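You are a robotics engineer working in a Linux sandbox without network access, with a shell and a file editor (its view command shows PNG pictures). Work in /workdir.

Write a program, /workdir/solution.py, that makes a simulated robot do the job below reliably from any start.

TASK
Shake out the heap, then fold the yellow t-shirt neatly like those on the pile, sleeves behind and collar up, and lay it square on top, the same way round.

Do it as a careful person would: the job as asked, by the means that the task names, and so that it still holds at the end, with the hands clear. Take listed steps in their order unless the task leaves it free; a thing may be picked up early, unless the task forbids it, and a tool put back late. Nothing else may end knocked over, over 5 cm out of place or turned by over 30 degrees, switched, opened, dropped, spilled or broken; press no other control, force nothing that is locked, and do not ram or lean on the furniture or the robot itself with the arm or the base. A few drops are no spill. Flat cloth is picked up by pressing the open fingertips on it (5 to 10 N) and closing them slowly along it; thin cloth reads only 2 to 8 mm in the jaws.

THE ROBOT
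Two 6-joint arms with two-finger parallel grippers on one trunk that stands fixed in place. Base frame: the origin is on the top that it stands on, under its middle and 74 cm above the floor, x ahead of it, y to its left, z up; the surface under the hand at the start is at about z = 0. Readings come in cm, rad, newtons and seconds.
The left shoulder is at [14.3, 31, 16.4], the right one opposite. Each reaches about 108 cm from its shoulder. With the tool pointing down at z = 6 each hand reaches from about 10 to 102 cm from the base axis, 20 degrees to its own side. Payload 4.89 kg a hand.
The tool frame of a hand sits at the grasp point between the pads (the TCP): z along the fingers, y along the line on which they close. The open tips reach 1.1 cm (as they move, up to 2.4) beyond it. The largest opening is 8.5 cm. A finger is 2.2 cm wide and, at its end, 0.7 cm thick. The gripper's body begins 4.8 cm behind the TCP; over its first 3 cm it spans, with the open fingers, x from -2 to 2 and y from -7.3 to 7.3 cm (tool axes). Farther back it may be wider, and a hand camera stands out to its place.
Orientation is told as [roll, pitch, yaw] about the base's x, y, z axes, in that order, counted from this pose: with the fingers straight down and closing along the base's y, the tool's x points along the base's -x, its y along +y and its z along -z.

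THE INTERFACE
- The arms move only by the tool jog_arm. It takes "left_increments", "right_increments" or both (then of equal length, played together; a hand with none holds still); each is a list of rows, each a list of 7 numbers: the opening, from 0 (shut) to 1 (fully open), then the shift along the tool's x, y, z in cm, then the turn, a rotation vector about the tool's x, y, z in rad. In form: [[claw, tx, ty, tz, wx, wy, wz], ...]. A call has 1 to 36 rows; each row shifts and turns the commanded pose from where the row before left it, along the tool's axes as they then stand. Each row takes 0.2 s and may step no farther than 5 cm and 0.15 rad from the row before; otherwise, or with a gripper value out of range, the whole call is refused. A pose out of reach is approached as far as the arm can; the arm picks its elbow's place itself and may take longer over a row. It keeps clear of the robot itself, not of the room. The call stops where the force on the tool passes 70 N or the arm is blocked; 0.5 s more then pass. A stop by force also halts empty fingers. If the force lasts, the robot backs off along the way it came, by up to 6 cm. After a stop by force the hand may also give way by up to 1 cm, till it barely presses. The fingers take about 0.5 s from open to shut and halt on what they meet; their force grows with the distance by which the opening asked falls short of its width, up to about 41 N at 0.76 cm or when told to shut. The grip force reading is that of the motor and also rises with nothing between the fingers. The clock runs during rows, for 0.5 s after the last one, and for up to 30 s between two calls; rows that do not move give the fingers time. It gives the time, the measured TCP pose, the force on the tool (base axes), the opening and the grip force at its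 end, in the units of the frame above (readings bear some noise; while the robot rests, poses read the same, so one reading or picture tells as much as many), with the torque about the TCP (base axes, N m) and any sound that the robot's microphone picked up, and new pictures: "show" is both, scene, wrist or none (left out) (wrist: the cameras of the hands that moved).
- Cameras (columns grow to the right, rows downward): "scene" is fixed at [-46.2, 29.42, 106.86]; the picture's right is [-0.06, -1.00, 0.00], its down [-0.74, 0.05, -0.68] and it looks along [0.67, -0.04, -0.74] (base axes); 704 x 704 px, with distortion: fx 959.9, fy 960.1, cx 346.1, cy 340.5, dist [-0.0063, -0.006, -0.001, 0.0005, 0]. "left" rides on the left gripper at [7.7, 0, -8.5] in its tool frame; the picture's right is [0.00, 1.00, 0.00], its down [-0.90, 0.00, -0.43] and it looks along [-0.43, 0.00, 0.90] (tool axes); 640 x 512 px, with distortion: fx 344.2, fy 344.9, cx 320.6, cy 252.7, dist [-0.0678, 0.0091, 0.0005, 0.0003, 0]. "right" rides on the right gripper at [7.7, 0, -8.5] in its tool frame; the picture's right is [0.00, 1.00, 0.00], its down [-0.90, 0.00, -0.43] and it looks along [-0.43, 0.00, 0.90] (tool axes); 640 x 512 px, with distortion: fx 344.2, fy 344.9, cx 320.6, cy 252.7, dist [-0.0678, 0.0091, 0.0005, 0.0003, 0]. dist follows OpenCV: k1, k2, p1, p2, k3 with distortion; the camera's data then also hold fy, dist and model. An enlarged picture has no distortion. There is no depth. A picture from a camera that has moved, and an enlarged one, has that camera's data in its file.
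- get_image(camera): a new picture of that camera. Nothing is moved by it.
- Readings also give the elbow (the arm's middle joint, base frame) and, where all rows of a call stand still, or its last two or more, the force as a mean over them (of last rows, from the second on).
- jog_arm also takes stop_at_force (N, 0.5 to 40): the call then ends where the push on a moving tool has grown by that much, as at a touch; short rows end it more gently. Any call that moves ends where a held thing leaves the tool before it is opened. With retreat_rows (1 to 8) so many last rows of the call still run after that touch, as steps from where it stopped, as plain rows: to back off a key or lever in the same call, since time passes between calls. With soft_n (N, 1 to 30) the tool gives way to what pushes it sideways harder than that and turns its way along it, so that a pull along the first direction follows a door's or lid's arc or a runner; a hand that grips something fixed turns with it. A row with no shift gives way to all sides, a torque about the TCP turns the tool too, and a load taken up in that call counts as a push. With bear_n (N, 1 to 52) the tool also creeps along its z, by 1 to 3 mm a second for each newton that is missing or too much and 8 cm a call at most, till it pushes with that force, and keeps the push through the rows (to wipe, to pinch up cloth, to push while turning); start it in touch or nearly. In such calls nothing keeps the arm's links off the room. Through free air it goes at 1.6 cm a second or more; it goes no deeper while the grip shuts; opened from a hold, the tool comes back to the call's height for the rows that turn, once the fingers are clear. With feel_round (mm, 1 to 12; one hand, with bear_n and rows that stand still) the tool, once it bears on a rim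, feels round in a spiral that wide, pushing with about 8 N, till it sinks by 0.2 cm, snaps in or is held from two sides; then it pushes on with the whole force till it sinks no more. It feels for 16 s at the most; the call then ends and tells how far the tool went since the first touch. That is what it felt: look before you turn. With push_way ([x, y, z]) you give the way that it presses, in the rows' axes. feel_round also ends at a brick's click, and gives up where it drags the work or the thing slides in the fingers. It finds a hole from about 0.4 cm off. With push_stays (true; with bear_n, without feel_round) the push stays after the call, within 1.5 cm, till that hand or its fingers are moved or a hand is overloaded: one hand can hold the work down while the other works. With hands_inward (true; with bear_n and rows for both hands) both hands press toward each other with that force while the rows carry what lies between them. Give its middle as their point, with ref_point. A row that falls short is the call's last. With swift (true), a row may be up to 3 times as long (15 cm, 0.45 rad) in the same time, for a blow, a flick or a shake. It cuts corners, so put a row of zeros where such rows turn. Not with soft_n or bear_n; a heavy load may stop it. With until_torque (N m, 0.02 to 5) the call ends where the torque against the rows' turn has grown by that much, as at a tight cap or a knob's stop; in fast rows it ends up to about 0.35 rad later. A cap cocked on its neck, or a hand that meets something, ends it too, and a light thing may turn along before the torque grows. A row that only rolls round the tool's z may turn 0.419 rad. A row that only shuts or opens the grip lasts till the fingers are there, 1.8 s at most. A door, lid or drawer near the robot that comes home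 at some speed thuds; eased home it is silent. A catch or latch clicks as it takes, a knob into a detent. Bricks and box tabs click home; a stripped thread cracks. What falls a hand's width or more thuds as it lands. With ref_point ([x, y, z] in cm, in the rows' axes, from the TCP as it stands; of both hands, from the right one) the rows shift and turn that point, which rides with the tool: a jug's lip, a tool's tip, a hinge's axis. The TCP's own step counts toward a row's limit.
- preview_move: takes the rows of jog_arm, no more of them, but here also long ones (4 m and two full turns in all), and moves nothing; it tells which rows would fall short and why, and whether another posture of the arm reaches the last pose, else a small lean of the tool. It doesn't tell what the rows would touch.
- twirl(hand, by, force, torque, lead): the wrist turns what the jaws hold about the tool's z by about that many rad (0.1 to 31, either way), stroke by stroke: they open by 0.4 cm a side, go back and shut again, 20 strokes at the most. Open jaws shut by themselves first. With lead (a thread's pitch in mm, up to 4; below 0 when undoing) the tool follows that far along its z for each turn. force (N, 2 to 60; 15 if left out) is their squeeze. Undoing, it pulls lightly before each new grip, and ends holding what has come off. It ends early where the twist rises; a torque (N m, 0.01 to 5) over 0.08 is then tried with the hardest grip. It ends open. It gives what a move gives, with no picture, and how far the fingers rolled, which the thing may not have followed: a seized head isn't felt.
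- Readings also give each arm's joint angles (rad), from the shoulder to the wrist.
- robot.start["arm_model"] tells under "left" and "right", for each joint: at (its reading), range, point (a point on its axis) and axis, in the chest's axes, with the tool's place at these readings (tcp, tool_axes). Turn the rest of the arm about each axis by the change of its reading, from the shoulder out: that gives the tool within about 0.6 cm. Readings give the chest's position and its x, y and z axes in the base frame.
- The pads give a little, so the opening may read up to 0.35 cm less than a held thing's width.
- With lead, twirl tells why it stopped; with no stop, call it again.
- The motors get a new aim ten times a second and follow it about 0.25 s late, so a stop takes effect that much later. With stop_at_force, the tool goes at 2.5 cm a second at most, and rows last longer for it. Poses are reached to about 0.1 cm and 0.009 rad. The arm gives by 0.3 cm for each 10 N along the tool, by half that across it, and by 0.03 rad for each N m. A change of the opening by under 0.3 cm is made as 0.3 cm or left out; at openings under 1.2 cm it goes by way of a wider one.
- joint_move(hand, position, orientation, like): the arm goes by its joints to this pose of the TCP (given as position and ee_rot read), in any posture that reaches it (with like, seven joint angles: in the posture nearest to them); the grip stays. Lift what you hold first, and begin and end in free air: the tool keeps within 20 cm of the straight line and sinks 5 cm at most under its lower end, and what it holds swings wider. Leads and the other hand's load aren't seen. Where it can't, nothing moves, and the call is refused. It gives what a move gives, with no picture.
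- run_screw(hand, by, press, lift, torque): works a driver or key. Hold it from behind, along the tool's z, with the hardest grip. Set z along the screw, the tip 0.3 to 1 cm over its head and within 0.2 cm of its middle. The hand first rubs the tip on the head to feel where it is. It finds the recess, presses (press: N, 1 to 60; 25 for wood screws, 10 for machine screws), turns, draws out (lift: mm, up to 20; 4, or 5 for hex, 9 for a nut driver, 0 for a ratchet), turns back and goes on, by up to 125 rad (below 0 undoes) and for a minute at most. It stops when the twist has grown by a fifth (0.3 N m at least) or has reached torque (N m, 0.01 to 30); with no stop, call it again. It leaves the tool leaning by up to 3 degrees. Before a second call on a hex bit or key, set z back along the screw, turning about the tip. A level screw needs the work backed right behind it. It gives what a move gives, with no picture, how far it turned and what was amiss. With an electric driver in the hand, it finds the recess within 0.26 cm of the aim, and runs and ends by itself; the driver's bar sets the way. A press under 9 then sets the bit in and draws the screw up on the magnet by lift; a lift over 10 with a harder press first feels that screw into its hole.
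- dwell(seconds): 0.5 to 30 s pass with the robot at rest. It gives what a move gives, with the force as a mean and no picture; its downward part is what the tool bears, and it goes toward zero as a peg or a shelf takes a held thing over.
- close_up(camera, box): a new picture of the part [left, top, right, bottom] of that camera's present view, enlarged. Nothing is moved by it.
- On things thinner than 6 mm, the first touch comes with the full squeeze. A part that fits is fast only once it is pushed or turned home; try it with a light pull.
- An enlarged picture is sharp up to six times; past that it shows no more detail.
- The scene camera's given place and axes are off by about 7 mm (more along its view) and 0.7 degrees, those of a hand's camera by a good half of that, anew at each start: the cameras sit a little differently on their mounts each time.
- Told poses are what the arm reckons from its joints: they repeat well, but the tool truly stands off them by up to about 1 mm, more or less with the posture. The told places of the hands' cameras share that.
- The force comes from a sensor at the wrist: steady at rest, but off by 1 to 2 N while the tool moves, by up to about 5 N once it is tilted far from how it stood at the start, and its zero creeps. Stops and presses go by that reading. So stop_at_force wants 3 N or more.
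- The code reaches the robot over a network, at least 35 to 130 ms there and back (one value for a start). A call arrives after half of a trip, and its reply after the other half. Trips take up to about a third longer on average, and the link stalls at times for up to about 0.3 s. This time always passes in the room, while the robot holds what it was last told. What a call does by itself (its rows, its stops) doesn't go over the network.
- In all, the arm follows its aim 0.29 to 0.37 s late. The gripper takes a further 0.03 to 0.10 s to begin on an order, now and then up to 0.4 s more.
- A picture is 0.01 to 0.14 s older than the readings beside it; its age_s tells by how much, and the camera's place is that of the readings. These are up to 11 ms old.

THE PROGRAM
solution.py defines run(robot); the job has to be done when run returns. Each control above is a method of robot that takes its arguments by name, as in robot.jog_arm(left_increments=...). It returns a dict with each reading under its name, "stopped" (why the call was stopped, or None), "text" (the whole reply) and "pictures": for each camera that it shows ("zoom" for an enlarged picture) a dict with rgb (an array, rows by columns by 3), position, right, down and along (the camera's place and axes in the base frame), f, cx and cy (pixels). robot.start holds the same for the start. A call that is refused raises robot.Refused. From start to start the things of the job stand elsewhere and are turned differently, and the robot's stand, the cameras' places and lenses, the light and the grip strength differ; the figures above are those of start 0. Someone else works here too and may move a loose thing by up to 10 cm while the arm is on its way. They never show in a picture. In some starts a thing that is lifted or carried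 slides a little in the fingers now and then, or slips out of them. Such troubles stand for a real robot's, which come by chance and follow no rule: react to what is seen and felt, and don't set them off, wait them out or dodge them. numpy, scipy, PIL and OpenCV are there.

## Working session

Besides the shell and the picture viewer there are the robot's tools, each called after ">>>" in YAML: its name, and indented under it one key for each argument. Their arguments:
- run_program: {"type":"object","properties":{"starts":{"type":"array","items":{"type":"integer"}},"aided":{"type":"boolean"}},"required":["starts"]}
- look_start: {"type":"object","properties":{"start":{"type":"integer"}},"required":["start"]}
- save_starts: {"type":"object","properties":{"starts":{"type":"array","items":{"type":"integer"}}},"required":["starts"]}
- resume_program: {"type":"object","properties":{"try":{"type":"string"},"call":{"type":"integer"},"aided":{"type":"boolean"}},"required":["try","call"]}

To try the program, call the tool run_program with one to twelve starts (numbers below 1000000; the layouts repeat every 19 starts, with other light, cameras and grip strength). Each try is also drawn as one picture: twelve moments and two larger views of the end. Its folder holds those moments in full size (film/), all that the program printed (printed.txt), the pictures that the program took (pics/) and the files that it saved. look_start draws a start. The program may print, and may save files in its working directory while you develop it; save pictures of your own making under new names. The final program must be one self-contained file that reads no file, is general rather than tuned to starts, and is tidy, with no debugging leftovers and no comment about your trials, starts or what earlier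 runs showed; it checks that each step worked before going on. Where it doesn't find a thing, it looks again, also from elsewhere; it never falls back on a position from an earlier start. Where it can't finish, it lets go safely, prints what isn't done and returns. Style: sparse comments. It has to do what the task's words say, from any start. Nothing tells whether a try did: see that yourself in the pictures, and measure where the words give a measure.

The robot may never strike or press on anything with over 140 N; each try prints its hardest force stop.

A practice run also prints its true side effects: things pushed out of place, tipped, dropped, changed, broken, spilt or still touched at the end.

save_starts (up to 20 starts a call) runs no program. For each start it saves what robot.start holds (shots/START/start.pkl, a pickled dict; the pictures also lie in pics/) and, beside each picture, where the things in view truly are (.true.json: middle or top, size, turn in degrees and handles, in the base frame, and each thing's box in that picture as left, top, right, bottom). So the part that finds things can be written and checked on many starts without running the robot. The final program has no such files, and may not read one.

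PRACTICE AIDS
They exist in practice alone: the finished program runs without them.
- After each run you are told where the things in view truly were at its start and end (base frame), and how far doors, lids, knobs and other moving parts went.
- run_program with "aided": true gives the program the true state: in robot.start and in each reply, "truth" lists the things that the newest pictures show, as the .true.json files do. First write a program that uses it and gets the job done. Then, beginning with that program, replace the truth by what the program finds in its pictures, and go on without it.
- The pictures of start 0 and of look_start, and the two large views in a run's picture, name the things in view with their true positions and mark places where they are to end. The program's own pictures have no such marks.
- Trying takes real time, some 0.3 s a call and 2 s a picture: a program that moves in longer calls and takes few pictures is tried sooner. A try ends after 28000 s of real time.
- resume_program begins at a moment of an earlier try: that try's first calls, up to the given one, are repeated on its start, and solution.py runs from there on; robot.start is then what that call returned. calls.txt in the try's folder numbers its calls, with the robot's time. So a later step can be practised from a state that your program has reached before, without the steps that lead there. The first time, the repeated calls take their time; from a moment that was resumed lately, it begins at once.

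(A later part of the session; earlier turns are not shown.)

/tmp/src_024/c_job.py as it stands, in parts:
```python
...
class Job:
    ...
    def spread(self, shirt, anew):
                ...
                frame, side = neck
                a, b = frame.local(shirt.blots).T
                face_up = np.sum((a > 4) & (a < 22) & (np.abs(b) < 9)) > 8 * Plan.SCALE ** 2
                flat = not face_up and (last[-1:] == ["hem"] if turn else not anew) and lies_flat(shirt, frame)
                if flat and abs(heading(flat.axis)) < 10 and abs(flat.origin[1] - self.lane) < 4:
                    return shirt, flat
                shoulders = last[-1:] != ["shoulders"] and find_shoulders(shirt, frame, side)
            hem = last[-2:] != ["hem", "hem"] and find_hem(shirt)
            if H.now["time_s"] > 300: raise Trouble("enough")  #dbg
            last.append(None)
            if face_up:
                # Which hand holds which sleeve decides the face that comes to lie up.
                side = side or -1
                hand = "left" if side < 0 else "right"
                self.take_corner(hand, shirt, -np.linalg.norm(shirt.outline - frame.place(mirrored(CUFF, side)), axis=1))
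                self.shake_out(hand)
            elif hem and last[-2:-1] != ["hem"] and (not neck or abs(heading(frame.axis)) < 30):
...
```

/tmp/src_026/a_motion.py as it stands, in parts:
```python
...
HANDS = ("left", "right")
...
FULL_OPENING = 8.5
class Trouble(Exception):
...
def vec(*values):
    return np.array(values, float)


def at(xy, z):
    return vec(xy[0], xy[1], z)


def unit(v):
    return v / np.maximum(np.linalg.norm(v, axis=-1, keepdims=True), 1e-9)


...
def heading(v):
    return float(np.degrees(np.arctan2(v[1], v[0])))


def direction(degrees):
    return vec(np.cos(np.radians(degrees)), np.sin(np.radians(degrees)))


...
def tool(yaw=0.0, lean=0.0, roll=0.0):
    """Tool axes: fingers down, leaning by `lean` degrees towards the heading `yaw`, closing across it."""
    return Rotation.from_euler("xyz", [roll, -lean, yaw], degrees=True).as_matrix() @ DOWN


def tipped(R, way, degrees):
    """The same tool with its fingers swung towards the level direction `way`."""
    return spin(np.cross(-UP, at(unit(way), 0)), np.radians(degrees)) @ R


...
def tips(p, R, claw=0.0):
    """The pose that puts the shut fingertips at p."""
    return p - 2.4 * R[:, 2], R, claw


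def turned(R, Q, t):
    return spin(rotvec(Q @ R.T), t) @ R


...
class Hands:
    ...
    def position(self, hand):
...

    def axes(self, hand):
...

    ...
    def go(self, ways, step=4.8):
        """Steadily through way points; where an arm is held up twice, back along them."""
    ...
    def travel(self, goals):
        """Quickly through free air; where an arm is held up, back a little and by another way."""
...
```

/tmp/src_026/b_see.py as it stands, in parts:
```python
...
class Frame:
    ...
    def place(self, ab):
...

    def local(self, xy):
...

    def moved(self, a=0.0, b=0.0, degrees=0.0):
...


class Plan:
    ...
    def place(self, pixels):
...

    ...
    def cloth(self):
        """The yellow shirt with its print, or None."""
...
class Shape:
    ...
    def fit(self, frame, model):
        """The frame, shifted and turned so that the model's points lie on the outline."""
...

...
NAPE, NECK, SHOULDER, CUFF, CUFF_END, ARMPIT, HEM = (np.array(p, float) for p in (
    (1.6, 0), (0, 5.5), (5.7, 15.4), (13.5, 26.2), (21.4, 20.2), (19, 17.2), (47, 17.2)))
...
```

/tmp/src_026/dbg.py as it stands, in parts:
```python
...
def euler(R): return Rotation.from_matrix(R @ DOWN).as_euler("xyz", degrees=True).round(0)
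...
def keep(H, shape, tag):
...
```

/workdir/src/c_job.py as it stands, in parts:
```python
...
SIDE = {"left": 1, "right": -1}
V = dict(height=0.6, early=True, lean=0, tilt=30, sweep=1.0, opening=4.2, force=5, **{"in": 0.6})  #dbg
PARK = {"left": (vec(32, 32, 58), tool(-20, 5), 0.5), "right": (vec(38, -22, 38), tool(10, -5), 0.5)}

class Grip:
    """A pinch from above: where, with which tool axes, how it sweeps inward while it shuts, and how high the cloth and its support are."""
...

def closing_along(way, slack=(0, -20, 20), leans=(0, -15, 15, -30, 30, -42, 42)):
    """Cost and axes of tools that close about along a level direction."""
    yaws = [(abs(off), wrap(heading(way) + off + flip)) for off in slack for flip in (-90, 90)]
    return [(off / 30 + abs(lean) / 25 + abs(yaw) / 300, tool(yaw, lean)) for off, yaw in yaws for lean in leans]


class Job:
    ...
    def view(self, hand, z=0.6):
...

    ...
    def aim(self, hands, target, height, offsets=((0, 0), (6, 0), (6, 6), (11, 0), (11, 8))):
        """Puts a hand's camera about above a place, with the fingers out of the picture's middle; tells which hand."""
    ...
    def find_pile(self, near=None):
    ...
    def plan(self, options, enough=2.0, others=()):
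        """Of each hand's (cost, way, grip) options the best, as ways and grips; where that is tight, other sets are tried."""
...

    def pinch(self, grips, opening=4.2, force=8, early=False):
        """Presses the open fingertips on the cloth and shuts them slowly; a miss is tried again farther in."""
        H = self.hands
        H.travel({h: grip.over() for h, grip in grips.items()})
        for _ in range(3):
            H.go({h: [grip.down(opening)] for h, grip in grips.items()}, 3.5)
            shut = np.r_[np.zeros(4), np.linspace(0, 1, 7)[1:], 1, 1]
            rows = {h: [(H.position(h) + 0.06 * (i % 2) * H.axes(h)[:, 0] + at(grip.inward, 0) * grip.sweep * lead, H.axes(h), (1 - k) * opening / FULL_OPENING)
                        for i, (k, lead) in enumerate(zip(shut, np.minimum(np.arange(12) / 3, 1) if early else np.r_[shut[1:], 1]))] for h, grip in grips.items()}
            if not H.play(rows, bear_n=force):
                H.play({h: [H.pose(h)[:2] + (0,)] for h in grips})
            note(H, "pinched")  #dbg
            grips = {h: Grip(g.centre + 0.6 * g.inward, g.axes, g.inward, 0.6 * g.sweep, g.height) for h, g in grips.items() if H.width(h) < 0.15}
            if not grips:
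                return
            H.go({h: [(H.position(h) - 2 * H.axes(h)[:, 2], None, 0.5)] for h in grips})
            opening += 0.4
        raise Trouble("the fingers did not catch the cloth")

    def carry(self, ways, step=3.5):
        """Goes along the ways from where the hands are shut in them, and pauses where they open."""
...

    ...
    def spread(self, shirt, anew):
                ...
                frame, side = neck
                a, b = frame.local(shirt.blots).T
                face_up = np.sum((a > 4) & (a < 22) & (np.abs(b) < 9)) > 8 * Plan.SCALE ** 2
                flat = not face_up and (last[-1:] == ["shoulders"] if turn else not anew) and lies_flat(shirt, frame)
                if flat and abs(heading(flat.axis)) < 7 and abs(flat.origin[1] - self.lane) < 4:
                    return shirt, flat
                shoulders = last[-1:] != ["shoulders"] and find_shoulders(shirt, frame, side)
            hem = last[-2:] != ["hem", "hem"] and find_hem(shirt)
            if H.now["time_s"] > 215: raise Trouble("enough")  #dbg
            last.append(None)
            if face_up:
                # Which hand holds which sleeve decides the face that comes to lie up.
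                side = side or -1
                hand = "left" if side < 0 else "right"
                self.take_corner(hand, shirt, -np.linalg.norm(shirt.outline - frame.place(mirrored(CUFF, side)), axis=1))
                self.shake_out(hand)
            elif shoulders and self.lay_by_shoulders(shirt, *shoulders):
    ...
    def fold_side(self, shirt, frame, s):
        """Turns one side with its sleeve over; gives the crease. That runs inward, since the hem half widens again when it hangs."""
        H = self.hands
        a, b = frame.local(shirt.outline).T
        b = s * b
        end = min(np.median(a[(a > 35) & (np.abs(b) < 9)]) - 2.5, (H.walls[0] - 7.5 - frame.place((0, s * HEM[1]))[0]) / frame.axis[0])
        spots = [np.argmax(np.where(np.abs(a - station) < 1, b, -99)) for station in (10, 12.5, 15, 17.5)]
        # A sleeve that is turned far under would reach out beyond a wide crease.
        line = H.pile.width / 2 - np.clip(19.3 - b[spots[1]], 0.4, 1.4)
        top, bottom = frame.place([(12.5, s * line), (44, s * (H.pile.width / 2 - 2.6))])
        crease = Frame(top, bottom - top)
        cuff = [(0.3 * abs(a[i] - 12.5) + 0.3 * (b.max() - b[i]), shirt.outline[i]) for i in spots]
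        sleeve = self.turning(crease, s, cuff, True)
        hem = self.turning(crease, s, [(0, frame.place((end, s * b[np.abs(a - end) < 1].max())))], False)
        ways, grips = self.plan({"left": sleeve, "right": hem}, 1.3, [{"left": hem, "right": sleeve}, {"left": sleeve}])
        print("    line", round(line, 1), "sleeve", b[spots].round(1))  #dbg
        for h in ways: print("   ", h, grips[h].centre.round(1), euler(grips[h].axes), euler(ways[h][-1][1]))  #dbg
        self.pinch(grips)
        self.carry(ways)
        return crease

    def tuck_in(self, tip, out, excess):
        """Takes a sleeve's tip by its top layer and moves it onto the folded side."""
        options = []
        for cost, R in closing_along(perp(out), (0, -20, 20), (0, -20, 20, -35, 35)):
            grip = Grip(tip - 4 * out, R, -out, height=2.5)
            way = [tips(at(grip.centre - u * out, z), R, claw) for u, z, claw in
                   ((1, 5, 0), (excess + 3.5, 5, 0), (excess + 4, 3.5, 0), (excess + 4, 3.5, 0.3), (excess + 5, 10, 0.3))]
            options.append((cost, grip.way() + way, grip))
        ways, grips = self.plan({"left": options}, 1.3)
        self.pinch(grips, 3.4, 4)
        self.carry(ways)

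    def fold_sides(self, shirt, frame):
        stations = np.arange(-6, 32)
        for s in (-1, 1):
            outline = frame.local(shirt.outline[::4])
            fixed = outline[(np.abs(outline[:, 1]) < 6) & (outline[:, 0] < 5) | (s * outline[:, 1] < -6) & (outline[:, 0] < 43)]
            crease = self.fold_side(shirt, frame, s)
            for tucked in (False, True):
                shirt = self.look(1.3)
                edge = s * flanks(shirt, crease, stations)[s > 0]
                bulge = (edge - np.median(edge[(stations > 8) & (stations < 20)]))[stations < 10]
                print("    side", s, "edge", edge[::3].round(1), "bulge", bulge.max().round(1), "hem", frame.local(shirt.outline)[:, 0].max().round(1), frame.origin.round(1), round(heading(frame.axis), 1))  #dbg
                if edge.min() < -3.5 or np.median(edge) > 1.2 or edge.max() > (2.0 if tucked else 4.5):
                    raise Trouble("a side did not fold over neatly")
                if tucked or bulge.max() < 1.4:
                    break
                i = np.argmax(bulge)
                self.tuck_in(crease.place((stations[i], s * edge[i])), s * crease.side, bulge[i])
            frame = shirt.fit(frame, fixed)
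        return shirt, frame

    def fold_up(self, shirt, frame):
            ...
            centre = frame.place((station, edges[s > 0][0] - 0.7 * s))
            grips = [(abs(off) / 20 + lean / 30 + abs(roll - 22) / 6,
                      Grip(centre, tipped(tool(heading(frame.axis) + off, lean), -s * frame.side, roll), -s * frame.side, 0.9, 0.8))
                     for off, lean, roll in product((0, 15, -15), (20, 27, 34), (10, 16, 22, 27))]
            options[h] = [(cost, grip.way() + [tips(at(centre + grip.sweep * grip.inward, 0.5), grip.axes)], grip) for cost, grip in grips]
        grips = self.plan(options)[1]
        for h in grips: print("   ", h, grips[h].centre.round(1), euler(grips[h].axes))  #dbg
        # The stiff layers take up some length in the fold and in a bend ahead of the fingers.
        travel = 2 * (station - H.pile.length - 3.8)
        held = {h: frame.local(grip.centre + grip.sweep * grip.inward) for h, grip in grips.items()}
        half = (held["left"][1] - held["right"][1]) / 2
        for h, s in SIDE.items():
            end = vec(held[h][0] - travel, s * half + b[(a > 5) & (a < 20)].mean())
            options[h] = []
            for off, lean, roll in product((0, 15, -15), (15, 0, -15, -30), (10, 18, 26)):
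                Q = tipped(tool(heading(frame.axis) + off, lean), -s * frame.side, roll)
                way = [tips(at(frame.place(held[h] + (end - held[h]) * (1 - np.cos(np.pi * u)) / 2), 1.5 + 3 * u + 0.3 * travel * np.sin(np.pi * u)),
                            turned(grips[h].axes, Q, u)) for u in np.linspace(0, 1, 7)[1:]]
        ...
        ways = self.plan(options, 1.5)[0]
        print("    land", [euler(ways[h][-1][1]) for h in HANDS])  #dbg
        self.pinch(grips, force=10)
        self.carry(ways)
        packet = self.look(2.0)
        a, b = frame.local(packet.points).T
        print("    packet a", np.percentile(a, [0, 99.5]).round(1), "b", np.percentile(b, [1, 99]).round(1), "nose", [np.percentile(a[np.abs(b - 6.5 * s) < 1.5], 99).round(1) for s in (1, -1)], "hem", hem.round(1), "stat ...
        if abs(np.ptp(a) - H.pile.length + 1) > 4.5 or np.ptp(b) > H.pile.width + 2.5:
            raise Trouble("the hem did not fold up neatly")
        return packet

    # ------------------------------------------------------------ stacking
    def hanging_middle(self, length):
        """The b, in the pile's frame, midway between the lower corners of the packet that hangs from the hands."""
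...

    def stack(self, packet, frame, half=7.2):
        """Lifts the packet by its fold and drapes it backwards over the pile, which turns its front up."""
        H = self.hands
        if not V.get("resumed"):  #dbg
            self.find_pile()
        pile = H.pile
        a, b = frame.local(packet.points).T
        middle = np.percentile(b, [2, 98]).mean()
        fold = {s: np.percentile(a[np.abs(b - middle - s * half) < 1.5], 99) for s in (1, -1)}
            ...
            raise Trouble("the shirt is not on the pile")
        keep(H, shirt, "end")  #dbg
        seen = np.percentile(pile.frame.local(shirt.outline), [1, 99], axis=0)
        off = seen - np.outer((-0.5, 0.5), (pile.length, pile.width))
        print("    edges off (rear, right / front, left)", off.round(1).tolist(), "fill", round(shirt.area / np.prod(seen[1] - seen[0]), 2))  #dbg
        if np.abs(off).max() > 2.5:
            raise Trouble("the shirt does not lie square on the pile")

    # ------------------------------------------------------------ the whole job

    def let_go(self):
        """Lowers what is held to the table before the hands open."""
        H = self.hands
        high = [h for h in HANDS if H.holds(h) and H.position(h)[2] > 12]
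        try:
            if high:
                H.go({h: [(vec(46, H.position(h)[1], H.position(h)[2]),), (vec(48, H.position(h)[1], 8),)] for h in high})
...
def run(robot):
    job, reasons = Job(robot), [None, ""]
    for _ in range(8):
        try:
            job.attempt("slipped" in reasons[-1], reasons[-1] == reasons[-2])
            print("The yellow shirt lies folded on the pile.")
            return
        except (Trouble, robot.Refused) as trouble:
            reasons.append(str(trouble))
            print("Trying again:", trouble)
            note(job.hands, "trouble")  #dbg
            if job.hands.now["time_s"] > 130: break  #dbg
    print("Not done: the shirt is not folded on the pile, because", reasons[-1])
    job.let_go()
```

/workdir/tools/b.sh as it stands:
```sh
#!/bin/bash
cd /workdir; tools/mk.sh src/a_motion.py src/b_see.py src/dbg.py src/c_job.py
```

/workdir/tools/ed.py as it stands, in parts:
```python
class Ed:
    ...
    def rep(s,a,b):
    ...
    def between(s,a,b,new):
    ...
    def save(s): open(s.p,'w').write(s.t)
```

```bash
cd /workdir && python - <<'E'
import sys; sys.path.insert(0,'tools')
from ed import Ed
e=Ed('c_job.py')
e.rep('''    def pinch(self, grips, opening=4.2, force=8, early=False):
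        """Presses the open fingertips on the cloth and shuts them slowly; a miss is tried again farther in."""''',
'''    def pinch(self, grips, opening=4.2, force=8, lead=1):
        """Presses the open fingertips on the cloth and shuts them slowly, `lead` rows behind the sweep; a miss is tried again farther in."""''')
e.rep('''at(grip.inward, 0) * grip.sweep * lead, H.axes(h), (1 - k) * opening / FULL_OPENING)
                        for i, (k, lead) in enumerate(zip(shut, np.minimum(np.arange(12) / 3, 1) if early else np.r_[shut[1:], 1]))]''',
'''at(grip.inward, 0) * grip.sweep * swept, H.axes(h), (1 - k) * opening / FULL_OPENING)
                        for i, (k, swept) in enumerate(zip(shut, np.r_[shut[lead:], np.ones(lead)]))]''')
e.between('V = dict(','\nPARK','FORCE = {77: "end", 80: "end", 83: "end", 78: -1, 81: 1, 85: "hem"}  #dbg\ndef forced(tag):  #dbg\n    import os; n = os.getcwd().split("start")[-1]; return n.isdigit() and FORCE.get(int(n)) == tag and FORCE.pop(int(n))  #dbg')
e.between('''    def stack(self''','''    # ------------------------------------------------------------ the whole job''','''    def lift_packet(self, packet, frame):
        """Takes the packet by its fold; gives the b of its middle and its length."""
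        H = self.hands
        a, b = frame.local(packet.points).T
        middle = np.percentile(b, [2, 98]).mean()
        fold = {s: np.percentile(a[np.abs(b - middle - s * HALF_SPAN) < 1.5], 99) for s in (1, -1)}
        length, options = (fold[1] + fold[-1]) / 2, {}
        for h, s in SIDE.items():
            # The outer finger slides under the fold like a wedge, so that no layer is gathered up alone.
            centre, upright = frame.place((fold[s] - 0.3, middle + s * HALF_SPAN)), over_fold(frame, s)
            options[h] = []
            for tilt, lean in product((32, 26, 20, 12), (12, 4, 20)):
                grip = Grip(centre, tipped(over_fold(frame, s, lean), -frame.axis, tilt), -frame.axis, 1.0, 0.5)
                way = [tips(at(centre - k * frame.axis, z), turned(grip.axes, upright, u))
                       for k, z, u in ((4, 10, 0.3), (7, 20, 0.7), (4, H.pile.top + 24, 1))]
                options[h].append(((32 - tilt) / 5 + abs(lean - 12) / 12, grip.way() + way, grip))
        ways, grips = self.plan(options, 1.5)
        print("    wedge", [euler(grips[h].axes) for h in HANDS])  #dbg
        self.pinch(grips, force=7, lead=5)
        H.go({h: way[-3:] for h, way in ways.items()}, 3.5)
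        return middle, length

    def stack(self, packet, frame):
        """Drapes the packet backwards over the pile, which turns its front up."""
        H = self.hands
        self.find_pile()
        middle, length = self.lift_packet(packet, frame)
        pile, slant = H.pile, 0.0
        front, rear = pile.length / 2, 3.5 - length / 2

        def pose(s, a, z, R, claw=0):
            """With a slant the left hand draws that much harder. Cloth leaves the jaws straight, so a hand that points back stays short."""
            a, z = vec(a, z) + s * slant * unit(vec(a - front, z))
            return tips(at(pile.frame.place((a - 1.3 * R[:2, 2] @ pile.frame.axis, s * HALF_SPAN + middle / 2)), pile.top + z), R, claw)

        for _ in range(2):
            H.go({h: [pose(s, front + 6, 24, over_fold(pile.frame, s))] + [(None,)] * 4 for h, s in SIDE.items()}, 3.5)
            askew = self.hanging_middle(length) - middle / 2 - 0.5
            slant = float(np.clip(slant - askew * HALF_SPAN / length, -1.5, 1.5))
            if abs(askew) < 1:
                break
        print("    slant", round(slant, 2), "hands' middle", round(middle / 2, 1))  #dbg
        steps = ((front + 3.5, 20.5, 0.2), (front - 4.5, 17.5, 0.5), (-1.5, 12, 0.85), (rear + 2.5, 7, 1), (rear, 3.2, 1))
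        options = {}
        for h, s in SIDE.items():
            options[h] = []
            for twist, (lean, way) in product((0, -20, 20), [(0, 0), *product((18, 35, 50), range(-180, 180, 20))]):
                R = tipped(over_fold(pile.frame.moved(degrees=twist), s, 0), direction(way), lean)
                poses = [pose(s, a, z, turned(H.axes(h), R, u)) for a, z, u in steps]
                poses += [pose(s, rear + a, z, R, 0.3) for a, z in ((0, 3.2), (-1, 7.5), (1.5, 14))]
                options[h].append((abs(twist) / 25 + lean / 30, poses, None))
        ways = self.plan(options)[0]
        print("    place", [euler(ways[h][-1][1]) for h in HANDS])  #dbg
        self.carry(ways, 3)
        H.go({h: [(H.position(h) + vec(7, 7, 14), None, 1.0)] for h in HANDS})

    def check_stack(self):
        H, pile = self.hands, self.hands.pile
        H.travel({"left": PARK["left"]})
        shirt = self.view(self.aim(["right"], pile.frame.origin, pile.top + 45), pile.top + 1.5).cloth()
        if not shirt:
            raise Trouble("the shirt is not on the pile")
        keep(H, shirt, "end")  #dbg
        seen = np.percentile(pile.frame.local(shirt.outline), [1, 99], axis=0)
        off = seen - np.outer((-0.5, 0.5), (pile.length, pile.width))
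        print("    edges off (rear, right / front, left)", off.round(1).tolist(), "fill", round(shirt.area / np.prod(seen[1] - seen[0]), 2), "print", len(shirt.blots) // 36)  #dbg
        if np.abs(off).max() > 2.5 or np.abs(off[1] - off[0]).max() > 3 or shirt.area < 0.8 * np.prod(seen[1] - seen[0]):
            raise Trouble("the shirt does not lie square on the pile")
        if forced("end"): raise Trouble("forced")  #dbg

''')
e.rep('''def closing_along(''','''def over_fold(frame, s, lean=12):
    """Axes of a tool that closes along the frame, with its camera on the outer side."""
    return tool(heading(frame.axis) - 90 * s, lean)


def closing_along(''')
e.rep('''PARK = {''','''HALF_SPAN = 7.2  # half the distance between the hands on the folded shirt
PARK = {''')
e.rep('''        travel = 2 * (station - H.pile.length - 3.8)
''','''        travel = 2 * (station - H.pile.length - 4.6) + HEM[0] - hem
''')
e.rep('np.clip(19.3 - b[spots[1]], 0.4, 1.4)','np.clip(19.3 - b[spots[1]], 0.4, 1.1)')
e.rep('np.median(edge) > 1.2','np.median(edge) > 1.8')
e.rep('''            frame = shirt.fit(frame, fixed)
''','''            frame = shirt.fit(frame, fixed)
            if forced(s): raise Trouble("forced")  #dbg
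''')
e.rep('''            raise Trouble("the hem did not fold up neatly")
''','''            raise Trouble("the hem did not fold up neatly")
        if forced("hem"): raise Trouble("forced")  #dbg
''')
e.rep('self.pinch(grips, 3.4, 4)','self.pinch(grips, 3.4, 5)')
e.rep('H.now["time_s"] > 215','H.now["time_s"] > 430')
e.rep('now["time_s"] > 130','now["time_s"] > 300')
e.save()
E
tools/b.sh; (python tools/dry.py -q 0 1 2 3 4 5 6 7 8 9 > /tmp/d1.txt &) ; python tools/dry.py -q 10 11 12 13 14 15 16 17 18 > /tmp/d2.txt; sleep 12; cat /tmp/d1.txt /tmp/d2.txt | grep -v "pile \[\|walls\|lies folded" | cut -c1-150
```

```text
===== 0
@79 fold_side     choose: room 0.7 cost 3.6
@79 fold_side   tight 0.6 (0.7, 'left', 'joint/reach', 0)
@140 check_stack lane 24.0 time 144 cpu 10
===== 1
@92 fold_side     choose: room 0.7 cost 3.6
@139 check_stack lane 20.3 time 143 cpu 10
===== 2
@141 check_stack lane 24.0 time 144 cpu 10
===== 3
@92 fold_side     choose: room 0.7 cost 3.6
@92 fold_side   tight 1.0 (1.0, 'left', 'own', 'cam', 0)
@140 check_stack lane 20.2 time 143 cpu 9
===== 4
@92 fold_side     choose: room 0.9 cost 3.2
@138 check_stack lane 18.5 time 142 cpu 10
===== 5
@92 fold_side     choose: room 0.9 cost 3.2
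@139 check_stack lane 18.5 time 143 cpu 11
===== 6
@140 check_stack lane 22.2 time 143 cpu 10
===== 7
@78 fold_side   tight 1.0 (1.0, 'left', 'wall', 'el', 6)
@78 fold_side   tight travel 1.0 (1.0, 'left', 'wall', 'el', 0)
@92 fold_side     choose: room 0.9 cost 3.2
@139 check_stack lane 18.5 time 142 cpu 10
===== 8
@92 fold_side     choose: room 0.8 cost 3.5
@139 check_stack lane 19.7 time 142 cpu 10
===== 9
@91 fold_side     choose: room 0.9 cost 3.2
@116 stack     choose: room 0.7 cost 5.5
@116 stack   tight -1.4 (-1.4, 'right', 'ownfore', 'cam', 7)
@139 check_stack lane 18.5 time 143 cpu 10
===== 10
@91 fold_side     choose: room 0.9 cost 3.2
@91 fold_side   tight 1.0 (1.0, 'left', 'own', 'cam', 0)
@138 check_stack lane 18.5 time 142 cpu 10
===== 11
@78 fold_side   tight 1.0 (1.0, 'left', 'wall', 'el', 6)
@78 fold_side   tight travel 1.0 (1.0, 'left', 'wall', 'el', 0)
@91 fold_side     choose: room 0.9 cost 3.3
@139 check_stack lane 18.5 time 142 cpu 10
===== 12
@91 fold_side     choose: room 0.9 cost 3.2
@138 check_stack lane 18.5 time 142 cpu 10
===== 13
@94 fold_side     choose: room 0.9 cost 3.2
@141 check_stack lane 18.5 time 144 cpu 10
===== 14
@92 fold_side     choose: room 0.9 cost 3.2
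@138 check_stack lane 18.5 time 142 cpu 10
===== 15
@92 fold_side     choose: room 0.9 cost 3.2
@138 check_stack lane 18.5 time 142 cpu 11
===== 16
@92 fold_side     choose: room 0.9 cost 3.2
@140 check_stack lane 18.5 time 143 cpu 10
===== 17
@79 fold_side   tight 1.0 (1.0, 'left', 'wall', 'el', 6)
@79 fold_side   tight travel 1.0 (1.0, 'left', 'wall', 'el', 0)
@92 fold_side     choose: room 0.9 cost 3.2
@139 check_stack lane 18.5 time 142 cpu 9
===== 18
@78 fold_side   tight 1.0 (1.0, 'left', 'wall', 'el', 6)
@78 fold_side   tight travel 1.0 (1.0, 'left', 'wall', 'el', 0)
@91 fold_side     choose: room 0.8 cost 3.4
@91 fold_side   tight 0.9 (0.9, 'left', 'own', 'cam', 0)
@138 check_stack lane 18.6 time 142 cpu 10
```

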